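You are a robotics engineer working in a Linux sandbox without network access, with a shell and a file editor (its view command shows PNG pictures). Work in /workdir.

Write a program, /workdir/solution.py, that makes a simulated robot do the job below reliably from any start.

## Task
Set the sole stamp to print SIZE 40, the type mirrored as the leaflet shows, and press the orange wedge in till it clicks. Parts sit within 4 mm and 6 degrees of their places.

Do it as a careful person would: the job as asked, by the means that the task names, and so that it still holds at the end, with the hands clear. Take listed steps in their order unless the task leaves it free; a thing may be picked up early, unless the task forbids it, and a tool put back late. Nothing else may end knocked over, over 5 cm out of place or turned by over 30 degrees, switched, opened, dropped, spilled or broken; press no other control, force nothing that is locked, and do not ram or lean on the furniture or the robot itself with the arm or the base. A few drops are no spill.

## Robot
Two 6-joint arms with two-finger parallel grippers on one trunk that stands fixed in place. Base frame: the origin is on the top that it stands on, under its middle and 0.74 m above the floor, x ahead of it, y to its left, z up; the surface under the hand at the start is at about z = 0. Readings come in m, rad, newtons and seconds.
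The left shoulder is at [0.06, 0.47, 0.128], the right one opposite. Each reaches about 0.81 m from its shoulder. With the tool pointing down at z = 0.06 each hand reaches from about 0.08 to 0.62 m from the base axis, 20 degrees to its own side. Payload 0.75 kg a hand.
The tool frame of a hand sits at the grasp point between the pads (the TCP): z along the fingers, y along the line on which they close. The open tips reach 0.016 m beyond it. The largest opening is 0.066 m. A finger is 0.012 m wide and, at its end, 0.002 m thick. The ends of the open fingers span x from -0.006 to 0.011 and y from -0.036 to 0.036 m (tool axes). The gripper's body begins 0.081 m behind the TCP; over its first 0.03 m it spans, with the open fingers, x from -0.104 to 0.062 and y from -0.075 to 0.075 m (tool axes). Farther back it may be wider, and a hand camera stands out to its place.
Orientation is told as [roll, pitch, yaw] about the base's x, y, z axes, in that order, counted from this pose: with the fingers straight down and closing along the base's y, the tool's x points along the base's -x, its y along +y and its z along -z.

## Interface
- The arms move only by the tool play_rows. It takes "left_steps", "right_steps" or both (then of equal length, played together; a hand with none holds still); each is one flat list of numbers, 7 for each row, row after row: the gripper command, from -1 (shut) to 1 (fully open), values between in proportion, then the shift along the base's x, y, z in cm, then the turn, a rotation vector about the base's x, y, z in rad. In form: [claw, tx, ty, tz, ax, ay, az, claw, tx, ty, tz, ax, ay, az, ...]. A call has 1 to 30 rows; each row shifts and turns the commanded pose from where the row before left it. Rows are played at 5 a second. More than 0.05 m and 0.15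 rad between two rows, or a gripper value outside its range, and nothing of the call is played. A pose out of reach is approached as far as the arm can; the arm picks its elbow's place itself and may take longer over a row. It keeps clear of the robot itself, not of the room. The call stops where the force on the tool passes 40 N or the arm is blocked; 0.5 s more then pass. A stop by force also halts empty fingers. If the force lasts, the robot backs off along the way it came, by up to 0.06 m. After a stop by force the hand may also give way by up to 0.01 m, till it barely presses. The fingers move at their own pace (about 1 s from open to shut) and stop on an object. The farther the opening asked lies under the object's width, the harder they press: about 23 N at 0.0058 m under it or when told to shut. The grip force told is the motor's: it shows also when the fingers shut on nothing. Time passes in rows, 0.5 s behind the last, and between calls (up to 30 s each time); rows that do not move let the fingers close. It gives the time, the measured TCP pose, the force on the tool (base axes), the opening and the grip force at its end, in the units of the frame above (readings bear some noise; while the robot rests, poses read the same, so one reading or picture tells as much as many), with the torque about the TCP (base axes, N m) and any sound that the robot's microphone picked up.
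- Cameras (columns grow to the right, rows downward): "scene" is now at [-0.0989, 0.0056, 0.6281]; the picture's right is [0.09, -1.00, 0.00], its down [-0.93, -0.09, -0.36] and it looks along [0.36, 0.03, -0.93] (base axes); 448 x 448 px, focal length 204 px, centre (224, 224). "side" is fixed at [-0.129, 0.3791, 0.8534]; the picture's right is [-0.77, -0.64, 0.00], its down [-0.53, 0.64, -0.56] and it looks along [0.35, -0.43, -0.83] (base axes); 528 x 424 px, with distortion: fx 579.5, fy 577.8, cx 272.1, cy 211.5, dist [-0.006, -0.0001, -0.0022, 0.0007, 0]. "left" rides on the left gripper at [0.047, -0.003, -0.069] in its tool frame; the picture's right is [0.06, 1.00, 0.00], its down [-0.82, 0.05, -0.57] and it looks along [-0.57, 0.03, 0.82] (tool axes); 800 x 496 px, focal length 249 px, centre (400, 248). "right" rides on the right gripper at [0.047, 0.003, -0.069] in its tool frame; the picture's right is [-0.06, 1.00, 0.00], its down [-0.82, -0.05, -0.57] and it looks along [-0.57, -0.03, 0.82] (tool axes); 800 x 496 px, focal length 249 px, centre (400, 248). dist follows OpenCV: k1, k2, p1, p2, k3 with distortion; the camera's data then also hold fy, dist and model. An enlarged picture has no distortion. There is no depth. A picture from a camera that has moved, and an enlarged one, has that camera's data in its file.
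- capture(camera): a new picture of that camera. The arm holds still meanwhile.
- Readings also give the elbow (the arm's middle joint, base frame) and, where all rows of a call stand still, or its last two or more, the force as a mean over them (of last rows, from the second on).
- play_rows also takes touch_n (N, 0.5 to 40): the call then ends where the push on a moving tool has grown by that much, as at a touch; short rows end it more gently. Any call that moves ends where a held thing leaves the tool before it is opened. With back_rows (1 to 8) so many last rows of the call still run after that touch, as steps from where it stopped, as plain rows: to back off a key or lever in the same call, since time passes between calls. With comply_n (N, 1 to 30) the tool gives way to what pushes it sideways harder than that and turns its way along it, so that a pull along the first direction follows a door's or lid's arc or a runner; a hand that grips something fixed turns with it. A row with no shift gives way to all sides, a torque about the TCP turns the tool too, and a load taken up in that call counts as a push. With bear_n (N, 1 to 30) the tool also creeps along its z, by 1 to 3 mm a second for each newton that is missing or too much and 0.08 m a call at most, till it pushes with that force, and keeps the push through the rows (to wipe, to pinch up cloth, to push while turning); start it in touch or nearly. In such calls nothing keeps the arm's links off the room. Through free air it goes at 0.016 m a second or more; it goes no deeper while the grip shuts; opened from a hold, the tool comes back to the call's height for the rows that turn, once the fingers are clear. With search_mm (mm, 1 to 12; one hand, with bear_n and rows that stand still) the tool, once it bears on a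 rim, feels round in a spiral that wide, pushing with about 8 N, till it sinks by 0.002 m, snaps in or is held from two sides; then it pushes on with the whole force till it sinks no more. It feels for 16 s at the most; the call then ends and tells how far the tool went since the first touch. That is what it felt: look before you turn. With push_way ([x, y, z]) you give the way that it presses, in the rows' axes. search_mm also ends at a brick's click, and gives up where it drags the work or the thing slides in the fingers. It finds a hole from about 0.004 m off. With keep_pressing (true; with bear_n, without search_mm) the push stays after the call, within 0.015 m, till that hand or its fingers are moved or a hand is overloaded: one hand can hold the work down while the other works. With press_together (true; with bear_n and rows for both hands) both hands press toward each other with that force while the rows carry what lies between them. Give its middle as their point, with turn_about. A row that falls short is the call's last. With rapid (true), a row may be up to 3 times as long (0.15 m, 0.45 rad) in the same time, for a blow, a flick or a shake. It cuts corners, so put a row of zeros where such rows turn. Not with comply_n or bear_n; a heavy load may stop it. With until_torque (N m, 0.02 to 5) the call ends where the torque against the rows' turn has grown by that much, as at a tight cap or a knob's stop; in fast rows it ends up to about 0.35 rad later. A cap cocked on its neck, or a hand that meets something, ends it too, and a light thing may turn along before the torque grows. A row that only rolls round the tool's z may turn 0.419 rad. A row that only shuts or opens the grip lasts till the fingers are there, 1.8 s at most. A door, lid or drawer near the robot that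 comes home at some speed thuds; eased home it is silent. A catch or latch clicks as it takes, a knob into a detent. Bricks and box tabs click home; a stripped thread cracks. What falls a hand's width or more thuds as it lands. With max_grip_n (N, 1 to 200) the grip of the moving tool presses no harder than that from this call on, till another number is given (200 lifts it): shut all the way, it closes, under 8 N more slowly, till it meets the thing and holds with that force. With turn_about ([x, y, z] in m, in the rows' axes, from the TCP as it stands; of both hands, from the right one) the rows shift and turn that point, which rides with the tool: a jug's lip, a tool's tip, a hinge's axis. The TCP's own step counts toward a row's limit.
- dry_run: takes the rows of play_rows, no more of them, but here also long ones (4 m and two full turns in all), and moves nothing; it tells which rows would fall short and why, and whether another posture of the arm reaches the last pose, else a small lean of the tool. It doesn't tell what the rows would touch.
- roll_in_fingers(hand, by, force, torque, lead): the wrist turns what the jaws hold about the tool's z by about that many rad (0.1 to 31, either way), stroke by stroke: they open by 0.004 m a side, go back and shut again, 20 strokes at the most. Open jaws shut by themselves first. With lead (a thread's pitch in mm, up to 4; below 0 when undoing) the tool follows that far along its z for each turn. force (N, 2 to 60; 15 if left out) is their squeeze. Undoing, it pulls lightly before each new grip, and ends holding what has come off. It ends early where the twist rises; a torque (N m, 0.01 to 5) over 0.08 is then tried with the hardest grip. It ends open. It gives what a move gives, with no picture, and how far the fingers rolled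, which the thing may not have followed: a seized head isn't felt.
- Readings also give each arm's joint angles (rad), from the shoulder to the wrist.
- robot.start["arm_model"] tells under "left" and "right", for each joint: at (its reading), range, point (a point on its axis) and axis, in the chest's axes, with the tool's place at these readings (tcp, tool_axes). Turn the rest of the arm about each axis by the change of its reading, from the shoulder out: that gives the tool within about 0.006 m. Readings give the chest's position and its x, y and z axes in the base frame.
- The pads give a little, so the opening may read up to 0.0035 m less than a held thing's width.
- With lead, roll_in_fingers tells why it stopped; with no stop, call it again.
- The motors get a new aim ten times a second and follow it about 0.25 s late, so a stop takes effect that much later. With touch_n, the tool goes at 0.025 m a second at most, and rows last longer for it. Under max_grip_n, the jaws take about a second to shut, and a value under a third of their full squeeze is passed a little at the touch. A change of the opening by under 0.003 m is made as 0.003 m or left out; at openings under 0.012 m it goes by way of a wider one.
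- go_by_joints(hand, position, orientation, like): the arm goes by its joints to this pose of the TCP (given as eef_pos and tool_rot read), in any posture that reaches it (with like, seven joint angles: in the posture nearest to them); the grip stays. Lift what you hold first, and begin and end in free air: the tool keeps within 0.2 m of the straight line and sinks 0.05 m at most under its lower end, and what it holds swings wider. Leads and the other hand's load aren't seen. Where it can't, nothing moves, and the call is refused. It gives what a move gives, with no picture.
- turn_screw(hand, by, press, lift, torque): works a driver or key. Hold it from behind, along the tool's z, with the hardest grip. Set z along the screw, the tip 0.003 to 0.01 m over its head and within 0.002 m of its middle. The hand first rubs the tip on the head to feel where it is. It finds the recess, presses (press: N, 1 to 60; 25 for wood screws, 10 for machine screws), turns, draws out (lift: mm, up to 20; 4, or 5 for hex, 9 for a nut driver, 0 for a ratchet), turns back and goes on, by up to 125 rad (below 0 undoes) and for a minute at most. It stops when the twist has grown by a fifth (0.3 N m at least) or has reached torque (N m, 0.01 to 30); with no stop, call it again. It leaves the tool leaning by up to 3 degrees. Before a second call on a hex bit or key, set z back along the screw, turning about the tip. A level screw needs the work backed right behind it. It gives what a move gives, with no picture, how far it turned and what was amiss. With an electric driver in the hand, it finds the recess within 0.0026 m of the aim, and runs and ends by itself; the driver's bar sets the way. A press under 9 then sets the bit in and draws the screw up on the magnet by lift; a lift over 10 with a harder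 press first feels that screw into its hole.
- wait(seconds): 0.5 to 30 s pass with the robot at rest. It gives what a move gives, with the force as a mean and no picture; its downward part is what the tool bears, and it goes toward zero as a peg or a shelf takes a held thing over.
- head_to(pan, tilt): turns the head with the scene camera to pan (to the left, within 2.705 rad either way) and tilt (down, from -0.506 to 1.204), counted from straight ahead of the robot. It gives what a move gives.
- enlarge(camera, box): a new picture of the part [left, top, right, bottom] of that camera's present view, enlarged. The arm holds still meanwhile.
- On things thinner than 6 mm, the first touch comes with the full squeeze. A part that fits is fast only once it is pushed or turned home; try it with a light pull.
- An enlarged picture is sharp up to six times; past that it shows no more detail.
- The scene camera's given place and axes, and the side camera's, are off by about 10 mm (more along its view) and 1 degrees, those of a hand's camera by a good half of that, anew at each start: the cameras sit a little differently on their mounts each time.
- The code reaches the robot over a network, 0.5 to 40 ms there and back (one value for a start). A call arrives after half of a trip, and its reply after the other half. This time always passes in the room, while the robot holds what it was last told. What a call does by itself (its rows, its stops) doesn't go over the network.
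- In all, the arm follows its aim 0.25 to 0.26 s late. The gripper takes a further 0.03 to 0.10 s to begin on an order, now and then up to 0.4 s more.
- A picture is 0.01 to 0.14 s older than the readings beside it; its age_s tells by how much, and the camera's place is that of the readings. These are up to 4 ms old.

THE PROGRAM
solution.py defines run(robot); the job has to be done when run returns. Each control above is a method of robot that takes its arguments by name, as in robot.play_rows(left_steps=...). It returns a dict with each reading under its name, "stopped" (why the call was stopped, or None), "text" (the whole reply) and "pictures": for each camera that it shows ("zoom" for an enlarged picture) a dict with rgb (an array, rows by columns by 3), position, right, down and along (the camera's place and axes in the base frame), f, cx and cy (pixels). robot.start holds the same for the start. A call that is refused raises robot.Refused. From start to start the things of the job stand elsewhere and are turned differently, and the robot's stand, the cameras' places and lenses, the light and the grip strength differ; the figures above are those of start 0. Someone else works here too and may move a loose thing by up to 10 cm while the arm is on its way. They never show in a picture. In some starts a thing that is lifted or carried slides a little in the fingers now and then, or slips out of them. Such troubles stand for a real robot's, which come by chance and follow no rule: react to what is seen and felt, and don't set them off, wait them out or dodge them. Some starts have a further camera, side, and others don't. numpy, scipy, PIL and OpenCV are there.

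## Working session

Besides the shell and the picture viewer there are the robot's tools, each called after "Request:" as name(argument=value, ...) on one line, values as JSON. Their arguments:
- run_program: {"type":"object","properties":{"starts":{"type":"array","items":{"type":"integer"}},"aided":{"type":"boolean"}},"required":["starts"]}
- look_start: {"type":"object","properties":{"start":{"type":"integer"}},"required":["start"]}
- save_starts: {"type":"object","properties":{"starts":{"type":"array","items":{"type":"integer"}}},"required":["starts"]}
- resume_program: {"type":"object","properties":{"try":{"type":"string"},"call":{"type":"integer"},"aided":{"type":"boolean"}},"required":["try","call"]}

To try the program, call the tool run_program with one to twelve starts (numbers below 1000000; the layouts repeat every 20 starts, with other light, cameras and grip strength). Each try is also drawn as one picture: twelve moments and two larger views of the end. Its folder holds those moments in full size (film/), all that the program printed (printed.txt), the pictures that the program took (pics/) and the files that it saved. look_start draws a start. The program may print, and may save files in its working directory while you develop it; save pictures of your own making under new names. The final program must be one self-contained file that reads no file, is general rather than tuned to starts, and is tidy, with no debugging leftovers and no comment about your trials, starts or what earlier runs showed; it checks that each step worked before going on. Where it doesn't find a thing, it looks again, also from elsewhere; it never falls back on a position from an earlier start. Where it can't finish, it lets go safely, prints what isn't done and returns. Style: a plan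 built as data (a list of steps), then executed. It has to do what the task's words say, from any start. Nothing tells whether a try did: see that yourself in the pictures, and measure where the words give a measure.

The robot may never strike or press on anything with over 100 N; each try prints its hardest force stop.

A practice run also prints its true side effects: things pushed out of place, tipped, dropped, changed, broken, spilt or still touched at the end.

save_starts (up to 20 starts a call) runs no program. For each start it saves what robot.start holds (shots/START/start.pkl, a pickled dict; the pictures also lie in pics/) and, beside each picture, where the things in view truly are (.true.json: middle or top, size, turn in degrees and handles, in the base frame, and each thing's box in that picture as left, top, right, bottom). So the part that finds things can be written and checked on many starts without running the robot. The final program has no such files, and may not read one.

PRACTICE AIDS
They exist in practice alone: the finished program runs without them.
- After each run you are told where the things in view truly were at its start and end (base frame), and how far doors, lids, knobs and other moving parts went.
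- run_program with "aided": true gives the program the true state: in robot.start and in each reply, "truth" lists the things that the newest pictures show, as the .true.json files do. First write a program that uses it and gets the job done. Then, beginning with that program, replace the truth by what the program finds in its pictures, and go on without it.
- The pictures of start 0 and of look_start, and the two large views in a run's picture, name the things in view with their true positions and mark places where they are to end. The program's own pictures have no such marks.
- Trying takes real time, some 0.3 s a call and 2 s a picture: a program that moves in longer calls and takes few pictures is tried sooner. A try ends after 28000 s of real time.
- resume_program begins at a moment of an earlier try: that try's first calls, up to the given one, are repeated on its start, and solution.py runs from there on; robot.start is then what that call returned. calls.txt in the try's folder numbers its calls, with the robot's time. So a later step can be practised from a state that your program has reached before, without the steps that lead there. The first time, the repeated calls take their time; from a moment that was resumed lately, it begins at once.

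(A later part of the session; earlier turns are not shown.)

```bash
cd /workdir && cat src/d_arm.py src/h_planner.py; cat exp/e6.py
```

```text
# ---------------------------------------------------------------- the arms

class Trouble(Exception):
    """Something did not go as expected; the step that meets it looks again and tries anew."""


def turn(axis, a):
    """A rotation about the y (1) or z (2) axis."""
    c, s = np.cos(a), np.sin(a)
    return np.array([[c, 0, s], [0, 1, 0], [-s, 0, c]] if axis == 1 else [[c, -s, 0], [s, c, 0], [0, 0, 1]])


FINGERS_DOWN = np.diag([-1.0, 1.0, -1.0])
SHORTFALL = r" hand out of reach.*?row (\d+).*?short by ([\d.]+) m and ([\d.]+) rad"


class Linkage:
    """The geometry of one arm, with the errors of its joint readings and of its camera's mount.

    The joints are: base, shoulder, elbow, forearm roll, wrist pitch, tool roll.
    """

    UPPER_ARM, FOREARM, HAND = np.array([0.05955, 0, 0.3]), 0.3, 0.1997
    LOW = np.array([-2.9, -1.7, 0.55, -2.2, 0.25, -3.0])
    HIGH = np.array([2.9, 1.17, 2.9, 2.2, 2.14, 3.0])
    ERROR_SPREAD = np.r_[0.012, 0.012, 0.012, 0.04, 0.04, 0.04, 0.012, 0.012, [0.006] * 3, [0.012] * 3]

    def __init__(self, shoulder):
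        self.shoulder = shoulder
        self.errors = np.zeros(len(self.ERROR_SPREAD))
        self.nominal_mount = np.eye(4)

    def frames(self, q):
        """The poses of the forearm, from the elbow on, and of the tool."""
        upper = turn(2, q[0]) @ turn(1, q[1])
        fore = upper @ turn(1, q[2])
        hand = fore @ turn(2, q[3]) @ turn(1, q[4]) @ turn(2, q[5])
        elbow = self.shoulder + upper @ self.UPPER_ARM
        return pose(fore, elbow), pose(hand, elbow + fore[:, 2] * self.FOREARM + hand[:, 2] * self.HAND)

    def nominal_joints(self, T):
        wrist = T[:3, 3] - T[:3, 2] * self.HAND - self.shoulder
        length, crank = norm(self.UPPER_ARM), np.arctan2(self.UPPER_ARM[0], self.UPPER_ARM[2])
        cosine = (wrist @ wrist - length ** 2 - self.FOREARM ** 2) / (2 * length * self.FOREARM)
        bend = np.arccos(np.clip(cosine, -1, 1))
        base = np.arctan2(wrist[1], wrist[0])
        lift = (np.arctan2(np.hypot(*wrist[:2]), wrist[2]) - crank
                - np.arctan2(self.FOREARM * np.sin(bend), length + self.FOREARM * np.cos(bend)))
        M = (turn(2, base) @ turn(1, lift + bend + crank)).T @ T[:3, :3]
        return np.array([base, lift, bend + crank, np.arctan2(M[1, 2], M[0, 2]),
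                         np.arccos(np.clip(M[2, 2], -1, 1)), np.arctan2(M[2, 1], -M[2, 0])])

    def levers(self, q):
        """How far out the weight hangs from the shoulder and from the elbow."""
        fore = self.FOREARM * np.sin(q[1] + q[2])
        return np.array([1.23 * (turn(1, q[1]) @ self.UPPER_ARM)[0] + fore, fore])

    def misreading(self, q, errors):
        return errors[:6] + np.r_[0, errors[6:8] * self.levers(q), 0, 0, 0]

    def tool(self, q, errors=None):
        """Where the tool truly is when the joints read q."""
        return self.frames(q + self.misreading(q, self.errors if errors is None else errors))[1]

    def camera(self, q, errors):
        return self.tool(q, errors) @ nudged(self.nominal_mount, errors[8:])

    def joints(self, T, spare=0.0):
        """The readings at which the tool truly is at T, or None if that is not within reach."""
        q = self.nominal_joints(T)
        q = q - self.misreading(q, self.errors)
        return q if np.all(q > self.LOW + spare) and np.all(q < self.HIGH - spare) else None

    def line(self, start, goal, step):
        """The joint readings, row by row, of a straight move of the tool, or None if that is out of reach."""
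        path = [self.joints(T, -0.04) for T in steps_between(start, goal, step, 0.06)]
        return None if any(q is None for q in path) else path

    def swing(self, start, goal):
        """The joint readings, row by row, of an eased move straight through joint space."""
        for count in itertools.count(int(np.abs(goal - start).max() / 0.11) + 2):
            ease = np.linspace(0, 1, count + 1)
            ease -= 0.1 * np.sin(2 * np.pi * ease)
            path = [start + (goal - start) * share for share in ease]
            if all(close_to(a, b, 0.03, 0.11) for a, b in itertools.pairwise(map(self.tool, path))):
                return path[1:]


def finger_solids(T, gap):
    return [(solid, shifted(T, T[:3, 1] * side * gap / 2)) for side in FINGERS for solid in FINGERS[side]]


class Arm(Linkage):
    """Moves one arm, leading each joint's aim by its sag and its friction, and takes its pictures."""

    WIDEST = 66 * MM
    SLACK = np.array([4.7, 11.0, 8.0, 1.5, 3.0, 6.5]) * 1e-3
    STILL = np.array([0.8, 1.2, 1.2, 2.5, 2.5, 3.0]) * 1e-3
    SCATTER = np.array([1.2, 2.5, 3.0, 2.0, 5.0, 2.0]) * 1e-3
    STIFFNESS = np.array([50, 230, 200, 12, 37, 12])

    def __init__(self, robot, side):
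        start = robot.start
        super().__init__(np.array(start["chest position"]) + start["arm_model"][side]["point"][1])
        self.robot, self.side = robot, side
        self.home = pose(FINGERS_DOWN, self.shoulder * (1, 0.9, 0) + (0.16, 0, 0.28))
        self.read(start)
        self.lens = start["pictures"][side]
        self.nominal_mount = inv(self.frames(self.q)[1]) @ camera_pose(self.lens)
        self.opening, self.held_width, self.clicks, self.caution = self.WIDEST, None, 0, 0.0
        self.aim, self.aim_known = self.frames(self.q - self.sag(self.q))[1], True
        self.lag = np.column_stack([np.zeros(6), self.SLACK])
        self.lag_variance = np.array([np.diag([0.01, 0.3 * slack]) ** 2 for slack in self.SLACK])

    def read(self, reply):
        R = Rotation.from_euler("xyz", reply[self.side + "_tool_rot"]).as_matrix() @ FINGERS_DOWN
        self.q = self.nominal_joints(pose(R, reply[self.side + "_eef_pos"]))
        self.gap, self.force = reply[self.side + "_finger_gap"], reply[self.side + "_ft_force"]
        self.reply = reply

    @property
    def T(self):
        return self.tool(self.q)

    def sag(self, q):
        return np.r_[0, (0.043, 0.022) * self.levers(q), 0, 0, 0]

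    def play(self, aims):
        """Command these tool poses, one to a row."""
        aims = [T for ends in itertools.pairwise([self.aim, *aims]) for T in steps_between(*ends, 0.048, 0.145)]
        for first in range(0, len(aims), 30):
            rows, batch = [], aims[first:first + 30]
            for before, after in itertools.pairwise([self.aim, *batch]):
                step = difference(after, before)
                rows += [2 * self.opening / self.WIDEST - 1, *(100 * step[:3]), *step[3:]]
            self.read(self.robot.play_rows(**{self.side + "_steps": [float(v) for v in rows]}))
            self.aim = batch[-1]
            self.clicks += bool(re.search("heard:.*(snap|click)", self.reply["text"]))
            if self.reply["stopped"]:
                self.aim, self.aim_known = self.frames(self.q)[1], False
                raise Trouble(f"the {self.side} arm stopped: {self.reply['stopped']}")
            if short := re.search(self.side + SHORTFALL, self.reply["text"]):
                asked = batch[int(short[1]) - 1]
                ways = unit(difference(self.frames(self.q - self.sag(self.q))[1], asked).reshape(2, 3))
                self.aim = nudged(asked, np.r_[ways[0] * float(short[2]), ways[1] * float(short[3])])
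                self.caution = min(self.caution + 4 * MM, 10 * MM)
                raise Trouble(f"the {self.side} arm fell short of its aim")
            if self.held_width and not -4.5 * MM < self.gap - self.held_width < 2 * MM:
                raise Trouble(f"the {self.side} fingers do not hold their load as they should")

    def push(self, force):
        """Press the fingertips down so much harder; each joint gets its share, so that they do not swerve."""
        tips = [apply(self.tool(self.q + 1e-4 * change), FINGERTIP)[2] for change in np.eye(6)]
        lead = force * (apply(self.T, FINGERTIP)[2] - tips) / 1e-4 / self.STIFFNESS
        aim = self.nominal_joints(self.aim)
        self.play([self.frames(aim + share * lead)[1] for share in (0.35, 0.7, 1, 1, 1)])

    def back_off(self, height):
        """Draw the fingertips up to a height, after a stop."""
        start = self.q
        height = max(height, apply(self.T, FINGERTIP)[2] + 15 * MM)
        for _ in range(3):
            rise = height - apply(self.T, FINGERTIP)[2]
            if rise > 3 * MM:
                self.play([shifted(self.aim, step * Z) for step in np.arange(8 * MM, rise + 20 * MM, 8 * MM)])
        self.infer_aim(start)

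    def infer_aim(self, start):
        """Work out the commanded pose from where the arm has come to rest in free air, coming from start."""
        sense = np.sign(self.q - start) * (np.abs(self.q - start) > 2 * self.STILL)
        self.aim = self.frames(self.q - self.sag(self.q) + self.lag[:, 0] + self.lag[:, 1] * sense)[1]
        self.aim_known = True
        self.lag_variance[:, 0, 0] += 0.005 ** 2

    def follow(self, path, free=True):
        """Go through these joint readings; in free air, learn from the end how the joints lag."""
        start, reached, sense, aims = self.q, self.q, np.zeros(6), []
        for q in path:
            moves = np.abs(q - reached) > np.where(sense * (q - reached) > 0, 0, self.STILL)
            sense = np.where(moves, np.sign(q - reached), sense)
            reached = np.where(moves, q, reached)
            aims.append(reached - self.sag(q) + self.lag[:, 0] + self.lag[:, 1] * sense)
        self.play([self.frames(aim)[1] for aim in aims])
        if free and not close_to(self.T, self.tool(path[-1]), 20 * MM, 0.1):
            self.infer_aim(start)
        elif free:
            self.learn(aims[-1] + self.sag(self.q) - self.q, sense, self.q - start)

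    def learn(self, lags, sense, moved):
        """A Kalman step for each joint: it lags by a bias plus its slack in the way that it went."""
        self.lag_variance[:, 0, 0] += (0.012 * min(norm(moved), 1)) ** 2 + 0.0005 ** 2
        for j, (lag, P) in enumerate(zip(self.lag, self.lag_variance)):
            H = np.array([1, sense[j]])
            surprise = np.clip(lags[j] - H @ lag, -0.025, 0.025)
            if sense[j] and (moved[j] * sense[j] > 2 * self.STILL[j] or surprise * sense[j] > 0):
                gain = P @ H / (H @ P @ H + self.SCATTER[j] ** 2)
                lag += gain * surprise
                P -= np.outer(gain, H @ P)
        self.lag[:, 1] = np.clip(self.lag[:, 1], 0.3 * self.SLACK, 2.2 * self.SLACK)

    def glide(self, goal, step=6 * MM, free=True):
        """Move the tool along a straight line."""
        path = self.line(self.T, goal, step)
        if path is None:
            raise Trouble(f"the {self.side} arm cannot reach along its way")
        self.follow(path + path[-1:], free)

    def settle(self, goal, sideways=1 * MM, upward=1.5 * MM, tries=3):
        """Glide to a pose, and again while the tool is farther from it than this."""
        for _ in range(tries):
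            miss = self.miss(goal)
            if norm(miss[:2]) < sideways and abs(miss[2]) < upward and norm(miss[3:]) < 1.5 * DEG:
                break
            self.glide(goal)

    def miss(self, goal):
        return difference(self.T @ pose(p=FINGERTIP), goal @ pose(p=FINGERTIP))

    def open_to(self, opening, held_width=None):
        """Move the fingers; with held_width, every move from here on checks that they hold something so wide."""
        self.opening, self.held_width = min(opening, self.WIDEST), held_width
        self.play([self.aim] * 2)

    def look(self, point, zoom):
        """A picture of the hand's camera, enlarged round a point, with the fingers as its covers."""
        covers = [(solid, T, 0.7 * MM) for solid, T in finger_solids(self.T, self.gap)]
        return enlarged(self.robot, self.side, self.lens, self.camera(self.q, self.errors), point, zoom, covers)


class Head:
    """The scene camera, turned to the work, with the errors of its given pose."""

    ERROR_SPREAD = np.r_[[0.012] * 3, [1 * DEG] * 3]
    q = None

    def __init__(self, robot, pan, tilt):
        self.robot = robot
        robot.head_to(pan=pan, tilt=tilt)
        self.lens = robot.capture(camera="scene")["pictures"]["scene"]
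        self.errors = np.zeros(6)

    def camera(self, q, errors):
        return nudged(camera_pose(self.lens), errors)

    def look(self, point, half_angle):
        zoom = np.clip(np.shape(self.lens["rgb"])[0] / (2 * half_angle * self.lens["f"]), 1, 6)
        return enlarged(self.robot, "scene", self.lens, self.camera(None, self.errors), point, zoom)


# ---------------------------------------------------------------- planning grips and ways

CRUISE = 62 * MM
LEAST_ROOM, GOOD_ROOM, WAY_ROOM = 1.5 * MM, 5 * MM, 8 * MM
ENTRY_GAP, SEAT_LIFT, PAD_GIVE, PRESS_GAP = 4 * MM, 1.5 * MM, 1.5 * MM, 14 * MM


@dataclass
class Grip:
    """A way to hold a part. Its cost counts against the room that it leaves, in the same unit."""

    arm: Arm
    hold: np.ndarray
    width: float
    opening: float
    cost: float
    new_up: np.ndarray
    target: np.ndarray = None
    into_slot: bool = False


def raised(T, load=None, height=CRUISE):
    """A tool pose lifted till the fingertips and their load are at least this high."""
    low = apply(T, FINGERTIP)[2] if load is None else lowest(load[0], T @ inv(load[1]))
    return shifted(T, Z * max(height - low, 0))


def hand_bodies(arm, q, gap, lift=0.0):
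    fore, T = arm.frames(q + arm.misreading(q, arm.errors))
    swept = [(solid, F, 0.0) for solid, F in finger_solids(T, gap)] + [(solid, T, 5 * MM) for solid in HAND_BODY]
    return [Placed(FOREARM, fore, 5 * MM)] + [
        Placed(solid, F, margin, shifted(F, lift * Z) if lift else None) for solid, F, margin in swept]


def keeps_off_body(arm, q, lift=0.0):
    """Whether the robot allows this posture; it keeps the hand, taken as wide open, away from its own body."""
    tool = arm.tool(q)[:2, 3]
    if min(norm(tool), norm(tool - arm.shoulder[:2])) > 0.3:
        return True
    bodies = hand_bodies(arm, q - arm.misreading(q, arm.errors), arm.WIDEST, lift)
    return tool[0] > 0 and ROBOT.clearance(bodies) > arm.caution


def room(arm, obstacles, T, gaps, load=None, spare=0.05):
    """The room that a hand has at T and on its way up from there; below zero if it cannot be there."""
    above = raised(T, load)
    q = arm.joints(T, spare)
    if q is None or arm.joints(above, spare / 2) is None:
        return -1.0
    least, lift = GOOD_ROOM, above[2, 3] - T[2, 3]
    for gap in gaps:
        least = obstacles.clearance(hand_bodies(arm, q, gap, lift), least)
    return least if least < -5 * MM or keeps_off_body(arm, q, lift) else -1.0


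class NoWay(Trouble):
    pass


def route(arm, obstacles, goal, load=None):
    """Joint readings that lead up from where the arm is, over everything, and down to the goal.

    Where the arm stands too near something to have such a way, one that draws away from it will do.
    """
    def clearance(q, too_little):
        carried = [Placed(load[0], arm.tool(q) @ inv(load[1]))] if load else []
        return obstacles.clearance(hand_bodies(arm, q, arm.gap) + carried, WAY_ROOM, too_little)

    def clear(q):
        needed = min(at_start + 0.05 * norm(q - start), WAY_ROOM)
        return (min(norm(q - start), norm(q - end)) < 0.05
                or clearance(q, needed) >= needed and keeps_off_body(arm, q))

    home, heights = arm.joints(arm.home), CRUISE + np.array([0, 0.015, 0.04, 0.08, 0.14])
    for cramped, detour, height in itertools.product((False, True), range(4), heights):
        top = raised(goal, load, height)
        up, down = arm.line(arm.T, raised(arm.T, load, height), 12 * MM), arm.line(top, goal, 12 * MM)
        if up is None and cramped and height == CRUISE:
            up = [arm.q]
        if up is None or down is None or arm.joints(top, -0.04) is None:
            continue
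        start, end = up[-1], arm.joints(top, -0.04)
        at_start = clearance(start, -1.0) - 3 * MM if cramped else WAY_ROOM
        vias = ([], [np.r_[start[:3], end[3:]]], [np.r_[end[:3], start[3:]]],
                [np.r_[home[:5], start[5]], np.r_[home[:5], end[5]]])[detour]
        over = [q for a, b in itertools.pairwise([start, *vias, end]) for q in arm.swing(a, b)]
        if all(map(clear, over)):
            return up + over + down
    raise NoWay(f"no free way for the {arm.side} arm")


def hold_at(up, closing, pitch, tip):
    """The tool's pose in a part's frame, its fingertips at tip and pitched about the closing line."""
    R = rot(closing * pitch) @ np.column_stack([np.cross(up, closing), closing, -up])
    return pose(R, tip - R @ FINGERTIP)


def quarters_to_stand(up):
    return int(round(1 - up[2]))


def free_span(world, piece):
    """The stretch of the slot that is left for a piece behind those that come before it."""
    earlier = ROW[:ROW.index(piece.model.name)]
    low, high = -HOLDER.slot[0], HOLDER.slot[0]
    for other in world.in_slot():
        along = apply(world.in_holder(other), other.model.corners)[:, 0]
        if other.model.name in earlier:
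            low = max(low, along.mean() + other.model.size[0] / 2)
        elif other is not piece:
            high = min(high, along.min())
    return low, high


class Planner:
    """Finds the next grip for one piece: straight into the slot, or first to a better place or side."""

    def __init__(self, world, arms, piece, failed=()):
        self.world, self.arms, self.piece, self.part = world, arms, piece, piece.model
        self.failed = failed
        self.obstacles = world.obstacles(without=piece)
        self.seats = list(self.slot_grips())

    def next_grip(self):
        for least, moves in itertools.product((LEAST_ROOM, -1.2 * MM), range(1, 5)):
            grip = self.seats and self.first_of(moves, self.piece.T, least)
            if grip:
                return grip
        raise Trouble(f"no way to grip the {self.part.name}")

    def first_of(self, moves, T, least):
        """The first of so many grips that bring the part from T into the slot."""
        up = upward(T)
        if moves == 1:
            return self.best(self.seats, T, least) if up[2] > 0 else None
        groups = [[grip for grip in group if quarters_to_stand(grip.new_up) <= moves - 2]
                  for group in self.moving_grips(up)]
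        grips = sorted(filter(None, (self.best(group, T, least) for group in groups)), key=lambda grip: grip.cost)
        tries = itertools.islice(self.set_downs(grips, T, moves == 2), {2: 150, 3: 20, 4: 8}[moves])
        return next((grip for grip in tries if self.first_of(moves - 1, grip.target, 0.6 * GOOD_ROOM)), None)

    def best(self, grips, T, least):
        """The grip that suits a part at T best; a lack of room, and like grips that failed, add to its cost."""
        chosen = None
        for grip in sorted(grips, key=lambda grip: grip.cost):
            if chosen and grip.cost >= chosen.cost:
                break
            tool = T @ grip.hold
            free = room(grip.arm, self.obstacles, tool, (grip.opening, grip.width), (self.part, grip.hold))
            free -= 3 * MM * sum(close_to(tool, other, 8 * MM, 14 * DEG) for other in self.failed)
            if free >= least and (chosen is None or grip.cost + GOOD_ROOM - free < chosen.cost):
                chosen = replace(grip, cost=grip.cost + GOOD_ROOM - free)
        return chosen

    def with_openings(self, arm, hold, cost, new_up):
        width = abs(hold[:3, 1]) @ self.part.size
        return [Grip(arm, hold, width, width + 2 * beside, cost + extra, new_up)
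                for beside, extra in ((7 * MM, 0), (4 * MM, 1.5 * MM))]

    def slot_grips(self):
        """All grips by which the upright part can be lowered into the slot and slid against its neighbour."""
        size = self.part.size
        low, high = free_span(self.world, self.piece)
        depth = min(size[2] - HOLDER.slot[2] - 3 * MM, 10 * MM)
        for arm, spin, sign, pitch in itertools.product(
                self.arms, (0, np.pi)[:1 + self.part.two_way], (1, -1), np.array([0, 10, -10, 20, -20, 30, -30])):
            seat = self.world.holder.T @ level_pose(low + size[0] / 2, 0, size[2] / 2 - HOLDER.slot[2], spin)
            entry = shifted(seat, self.world.holder.T[:3, 0] * np.clip(high - low - size[0], 0, ENTRY_GAP))
            for aside in np.arange(0, size[0] / 2 - 0.4 * MM, 1 * MM):
                hold = hold_at(Z, sign * Y, pitch * DEG, np.array([aside * np.cos(spin), 0, size[2] / 2 - depth]))
                if room(arm, self.obstacles, shifted(seat, SEAT_LIFT * Z) @ hold, [size[1] - 2 * PAD_GIVE]) < 1 * MM:
                    continue
                if room(arm, self.obstacles, entry @ hold, [size[1] + 8 * MM], (self.part, hold)) > 0:
                    cost = abs(pitch) / 10 * MM + 0.2 * aside + strain(arm, entry @ hold)
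                    yield from (replace(grip, target=seat, into_slot=True)
                                for grip in self.with_openings(arm, hold, cost, Z))
                break

    def moving_grips(self, up):
        """Groups of like grips that carry the part as it lies or give it a quarter turn toward standing."""
        high = abs(up) @ self.part.size
        sides = [sign * axis for axis in np.eye(3) if not axis @ up for sign in (1, -1)]
        for arm, closing in itertools.product(self.arms, sides):
            ahead = np.cross(up, closing)
            long = abs(ahead) @ self.part.size
            middle = self.part.taper / 2 * Z * (1 - abs(up))
            for pitch in (0, 15, -15, 30, -30, 38, 44, -46, -52):
                new_up = up if abs(pitch) <= 30 else -np.sign(pitch) * ahead
                if new_up is up:
                    depth = min(10 * MM, high - 4.5 * MM)
                    tips = [(depth, 0, 0), (max(depth - 4 * MM, 4 * MM), 0, 2 * MM),
                            (depth, long / 2 - 5 * MM, 1 * MM), (depth, 5 * MM - long / 2, 1 * MM)]
                elif quarters_to_stand(new_up) < quarters_to_stand(up):
                    depth, out = min(high / 2, high - 7 * MM), (new_up @ ahead) * max(long / 2 - 8 * MM, 0)
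                    tips = [(depth, 0, 0), (depth, out, 0.5 * MM), (max(depth - 3 * MM, 3 * MM), out, 1.5 * MM)]
                else:
                    continue
                awkward = abs(pitch) / 15 * MM if new_up is up else (pitch != 38) * 0.7 * MM
                awkward += 2 * MM * abs(closing[2])
                group = []
                for depth, aside, cost in tips:
                    tip = up * (high / 2 - depth) + (ahead * aside if aside else middle * abs(ahead))
                    group += self.with_openings(arm, hold_at(up, closing, pitch * DEG, tip), cost + awkward, new_up)
                yield group

    def blind_grip(self, outline):
        """A grip from above, down in the holder's slot or else just over its rim, on whatever has this outline."""
        T, holder, grips = self.piece.T, self.world.holder.T, []
        for arm, yaw, pitch, aside, height in itertools.product(
                self.arms, np.arange(0, 360, 15), (0, 15, -15, 30, -30), (0, 4 * MM, -4 * MM), (-9 * MM, 3 * MM)):
            closing = rot(Z * yaw * DEG) @ level_pose(0, 0, 0, heading(holder))[:3, 1]
            across = (outline - T[:3, 3]) @ closing
            tip = (np.r_[T[:2, 3], holder[2, 3] + height] + closing * (across.min() + across.max()) / 2
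                   + aside * np.cross(Z, closing))
            hold, width = inv(T) @ hold_at(Z, closing, pitch * DEG, tip), np.ptp(across)
            cost = 0.3 * width + 0.4 * height + 0.3 * abs(aside) + abs(pitch) / 15 * MM
            grips.append(Grip(arm, hold, 0.7 * width, width + 8 * MM, cost, Z))
        grip = self.best(grips, T, -1.2 * MM)
        grip = grip and next(self.set_downs([grip], T, False), None)
        if not grip:
            raise Trouble("no way to grip what lies on the holder")
        return grip

    def spots(self, T):
        """Level places with free space round them; first those near T and the slot, and out in the open."""
        places = np.mgrid[0.08:0.5:0.012, -0.42:0.42:0.012, 0:1].reshape(3, -1).T
        places[:, 2] = self.world.floor(places)
        fine = places[:, 2] <= BOARD.height
        for way in (rot(Z * a) @ X for a in np.arange(0, 360, 30) * DEG):
            fine &= self.world.floor(places + 0.024 * way) == places[:, 2]
            fine &= self.world.floor(places + 0.04 * way) <= BOARD.height
        for other in self.world.pieces:
            fine &= (np.linalg.norm(places[:, :2] - other.T[:2, 3], axis=1) > 0.05) | (other is self.piece)
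        places = places[fine]

        def distances(point):
            return np.linalg.norm(places[:, :2] - point[:2], axis=1)

        to_leaflet = segment_distance(places, *apply(self.world.leaflet.T, LEAFLET.corners[:2, None]))[:, 0]
        costs = distances(T[:3, 3]) + 0.5 * distances(self.world.holder.T[:3, 3])
        costs += 2 * np.maximum(0.12 - to_leaflet, 0) + (apply(inv(self.world.leaflet.T), places)[:, 1] > 0)
        for point, radius in [(np.zeros(3), 0.17)] + [(arm.shoulder, 0.25) for arm in self.arms]:
            costs += 2 * np.maximum(radius - distances(point), 0)
        kept = []
        for place in places[np.argsort(costs)]:
            if all(norm(place - other) > 0.03 for other in kept):
                kept.append(place)
                yield place

    def set_downs(self, grips, T, last):
        """The grips, each with a new pose on a free spot to which it can bring the part."""
        inserters = {grip.arm for grip in self.seats} if last else self.arms
        yaws = sorted(np.arange(-150, 181, 30) if last else (0, 45, -45, 110, -110, 180), key=abs)
        for place in self.spots(T) if grips else ():
            if not any(norm(place[:2] - arm.shoulder[:2]) < 0.63 for arm in inserters):
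                continue
            for yaw in yaws:
                for grip in grips:
                    R = rot(Z * yaw * DEG) @ turn_onto(T[:3, :3] @ grip.new_up, Z) @ T[:3, :3]
                    target = pose(R, place + Z * (abs(grip.new_up) @ self.part.size) / 2)
                    if not close_to(target, T, 0.02, 20 * DEG) and self.can_set_down(grip, target):
                        yield replace(grip, target=target)
                        break

    def can_set_down(self, grip, target):
        free = room(grip.arm, self.obstacles, target @ grip.hold, [grip.opening], (self.part, grip.hold), 0.12)
        tip_height = lowest(FINGERS[1][0], target @ grip.hold) - lowest(self.part, target)
        return free >= min(0.8 * GOOD_ROOM, tip_height - 0.1 * MM) > 0 and (
            self.obstacles.clearance([Placed(self.part, shifted(target, 5 * MM * Z))]) > 4 * MM)


def strain(arm, T):
    """A cost for postures near full stretch, in which the arm places its tool less well."""
    return max(0.9 - arm.nominal_joints(T)[2], 0) * 3 * MM


def pressing_holds(world, arms, piece):
    """The arms and tool poses, in a piece's frame and the best first, with which to push on its top."""
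    obstacles = world.obstacles(without=piece)
    for pitch in np.array([0, 8, -8, 15, -15, 30, -30]) * DEG:
        holds = [(arm, hold_at(Z, closing, pitch, piece.model.high * Z)) for arm in arms for closing in (Y, -Y)]
        holds = [(arm, hold) for arm, hold in holds if room(arm, obstacles, piece.T @ hold, [PRESS_GAP]) > 3 * MM]
        if holds:
            return sorted(holds, key=lambda item: norm(item[0].joints(piece.T @ item[1]) - item[0].q))
    raise Trouble(f"no hand can press on the {piece.model.name}")


def viewpoint(arm, obstacles, point, bearing, elevation, distance):
    """The tool pose from which the hand's camera sees a point from that side, if the arm can go there."""
    for pitch, lower in np.array([(0, 0), (-20, 12), (15, 0)]) * DEG:
        eye = point + distance * rot(Z * bearing) @ turn(1, lower - elevation) @ X
        R = rot(Z * (bearing + np.pi)) @ FINGERS_DOWN @ turn(1, pitch)
        T = raised(pose(R, eye - R @ arm.nominal_mount[:3, 3]))
        if room(arm, obstacles, T, [arm.WIDEST], spare=0.12) >= GOOD_ROOM:
            return T
    return None
_run=run; _att=attempt; _NT=[0]; _LIMIT=[9]
def attempt(job,action):
    _dump(job); ok=_att(job,action); _NT[0]+=not ok
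    if _NT[0]>=_LIMIT[0]: raise RuntimeError('too many troubles')
    return ok
def run(robot):
    robot=_REC[0]=Recorder(robot); t0=_time.process_time()
    try: _run(robot)
    except Exception: print(_tb.format_exc()[-700:])
    finally: _finish(robot); print('cpu',round(_time.process_time()-t0))
```

```bash
cd /workdir && cp -r src src_bak10 && cat tools/sub.py && ls shots | wc -l && python3 - <<'E'
import glob,json,numpy as np
P=[]
for f in glob.glob('shots/*/pics/*scene*.true.json')+glob.glob('shots/*/pics/*side*.true.json'):
    d=json.load(open(f)); d=d if isinstance(d,list) else d.get('things',d)
    for t in d:
        if any(k in t['name'] for k in('letter','figure','spacer','wedge')) and 'board' not in t['name']: P.append(t['centre'])
P=np.array(P); print(len(P),P.min(0),P.max(0))
E
grep -n "def camera_pose" -A8 src/*.py; grep -n "np.linalg.inv" src/*.py
```

```text
def sub(f,a,b,n=1):
    f='/workdir/'+f; s=open(f).read(); assert s.count(a)==n,(f,a,s.count(a)); open(f,'w').write(s.replace(a,b))
20
480 [ 0.07  -0.387  0.005] [0.452 0.406 0.021]
src/c_edges.py:5:def camera_pose(picture):
src/c_edges.py-6-    axes = np.column_stack([picture["right"], picture["down"], picture["along"]])
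src/c_edges.py-7-    return pose(Rotation.from_matrix(axes).as_matrix(), picture["position"])
src/c_edges.py-8-
src/c_edges.py-9-
src/c_edges.py-10-class Shot:
src/c_edges.py-11-    """A picture with its pinhole camera, and the bodies that may cover parts of it."""
src/c_edges.py-12-
src/c_edges.py-13-    def __init__(self, picture, camera=None, covers=()):
src/c_edges.py:186:    return Fit(T, float(found.mean()), len(found) / outline.expected, factor, np.linalg.inv(normal)[:6, :6])
src/g_world.py:186:        weights = np.linalg.inv(np.linalg.cholesky(fit.covariance + wobble ** 2 * sway @ sway.T + floor))
```

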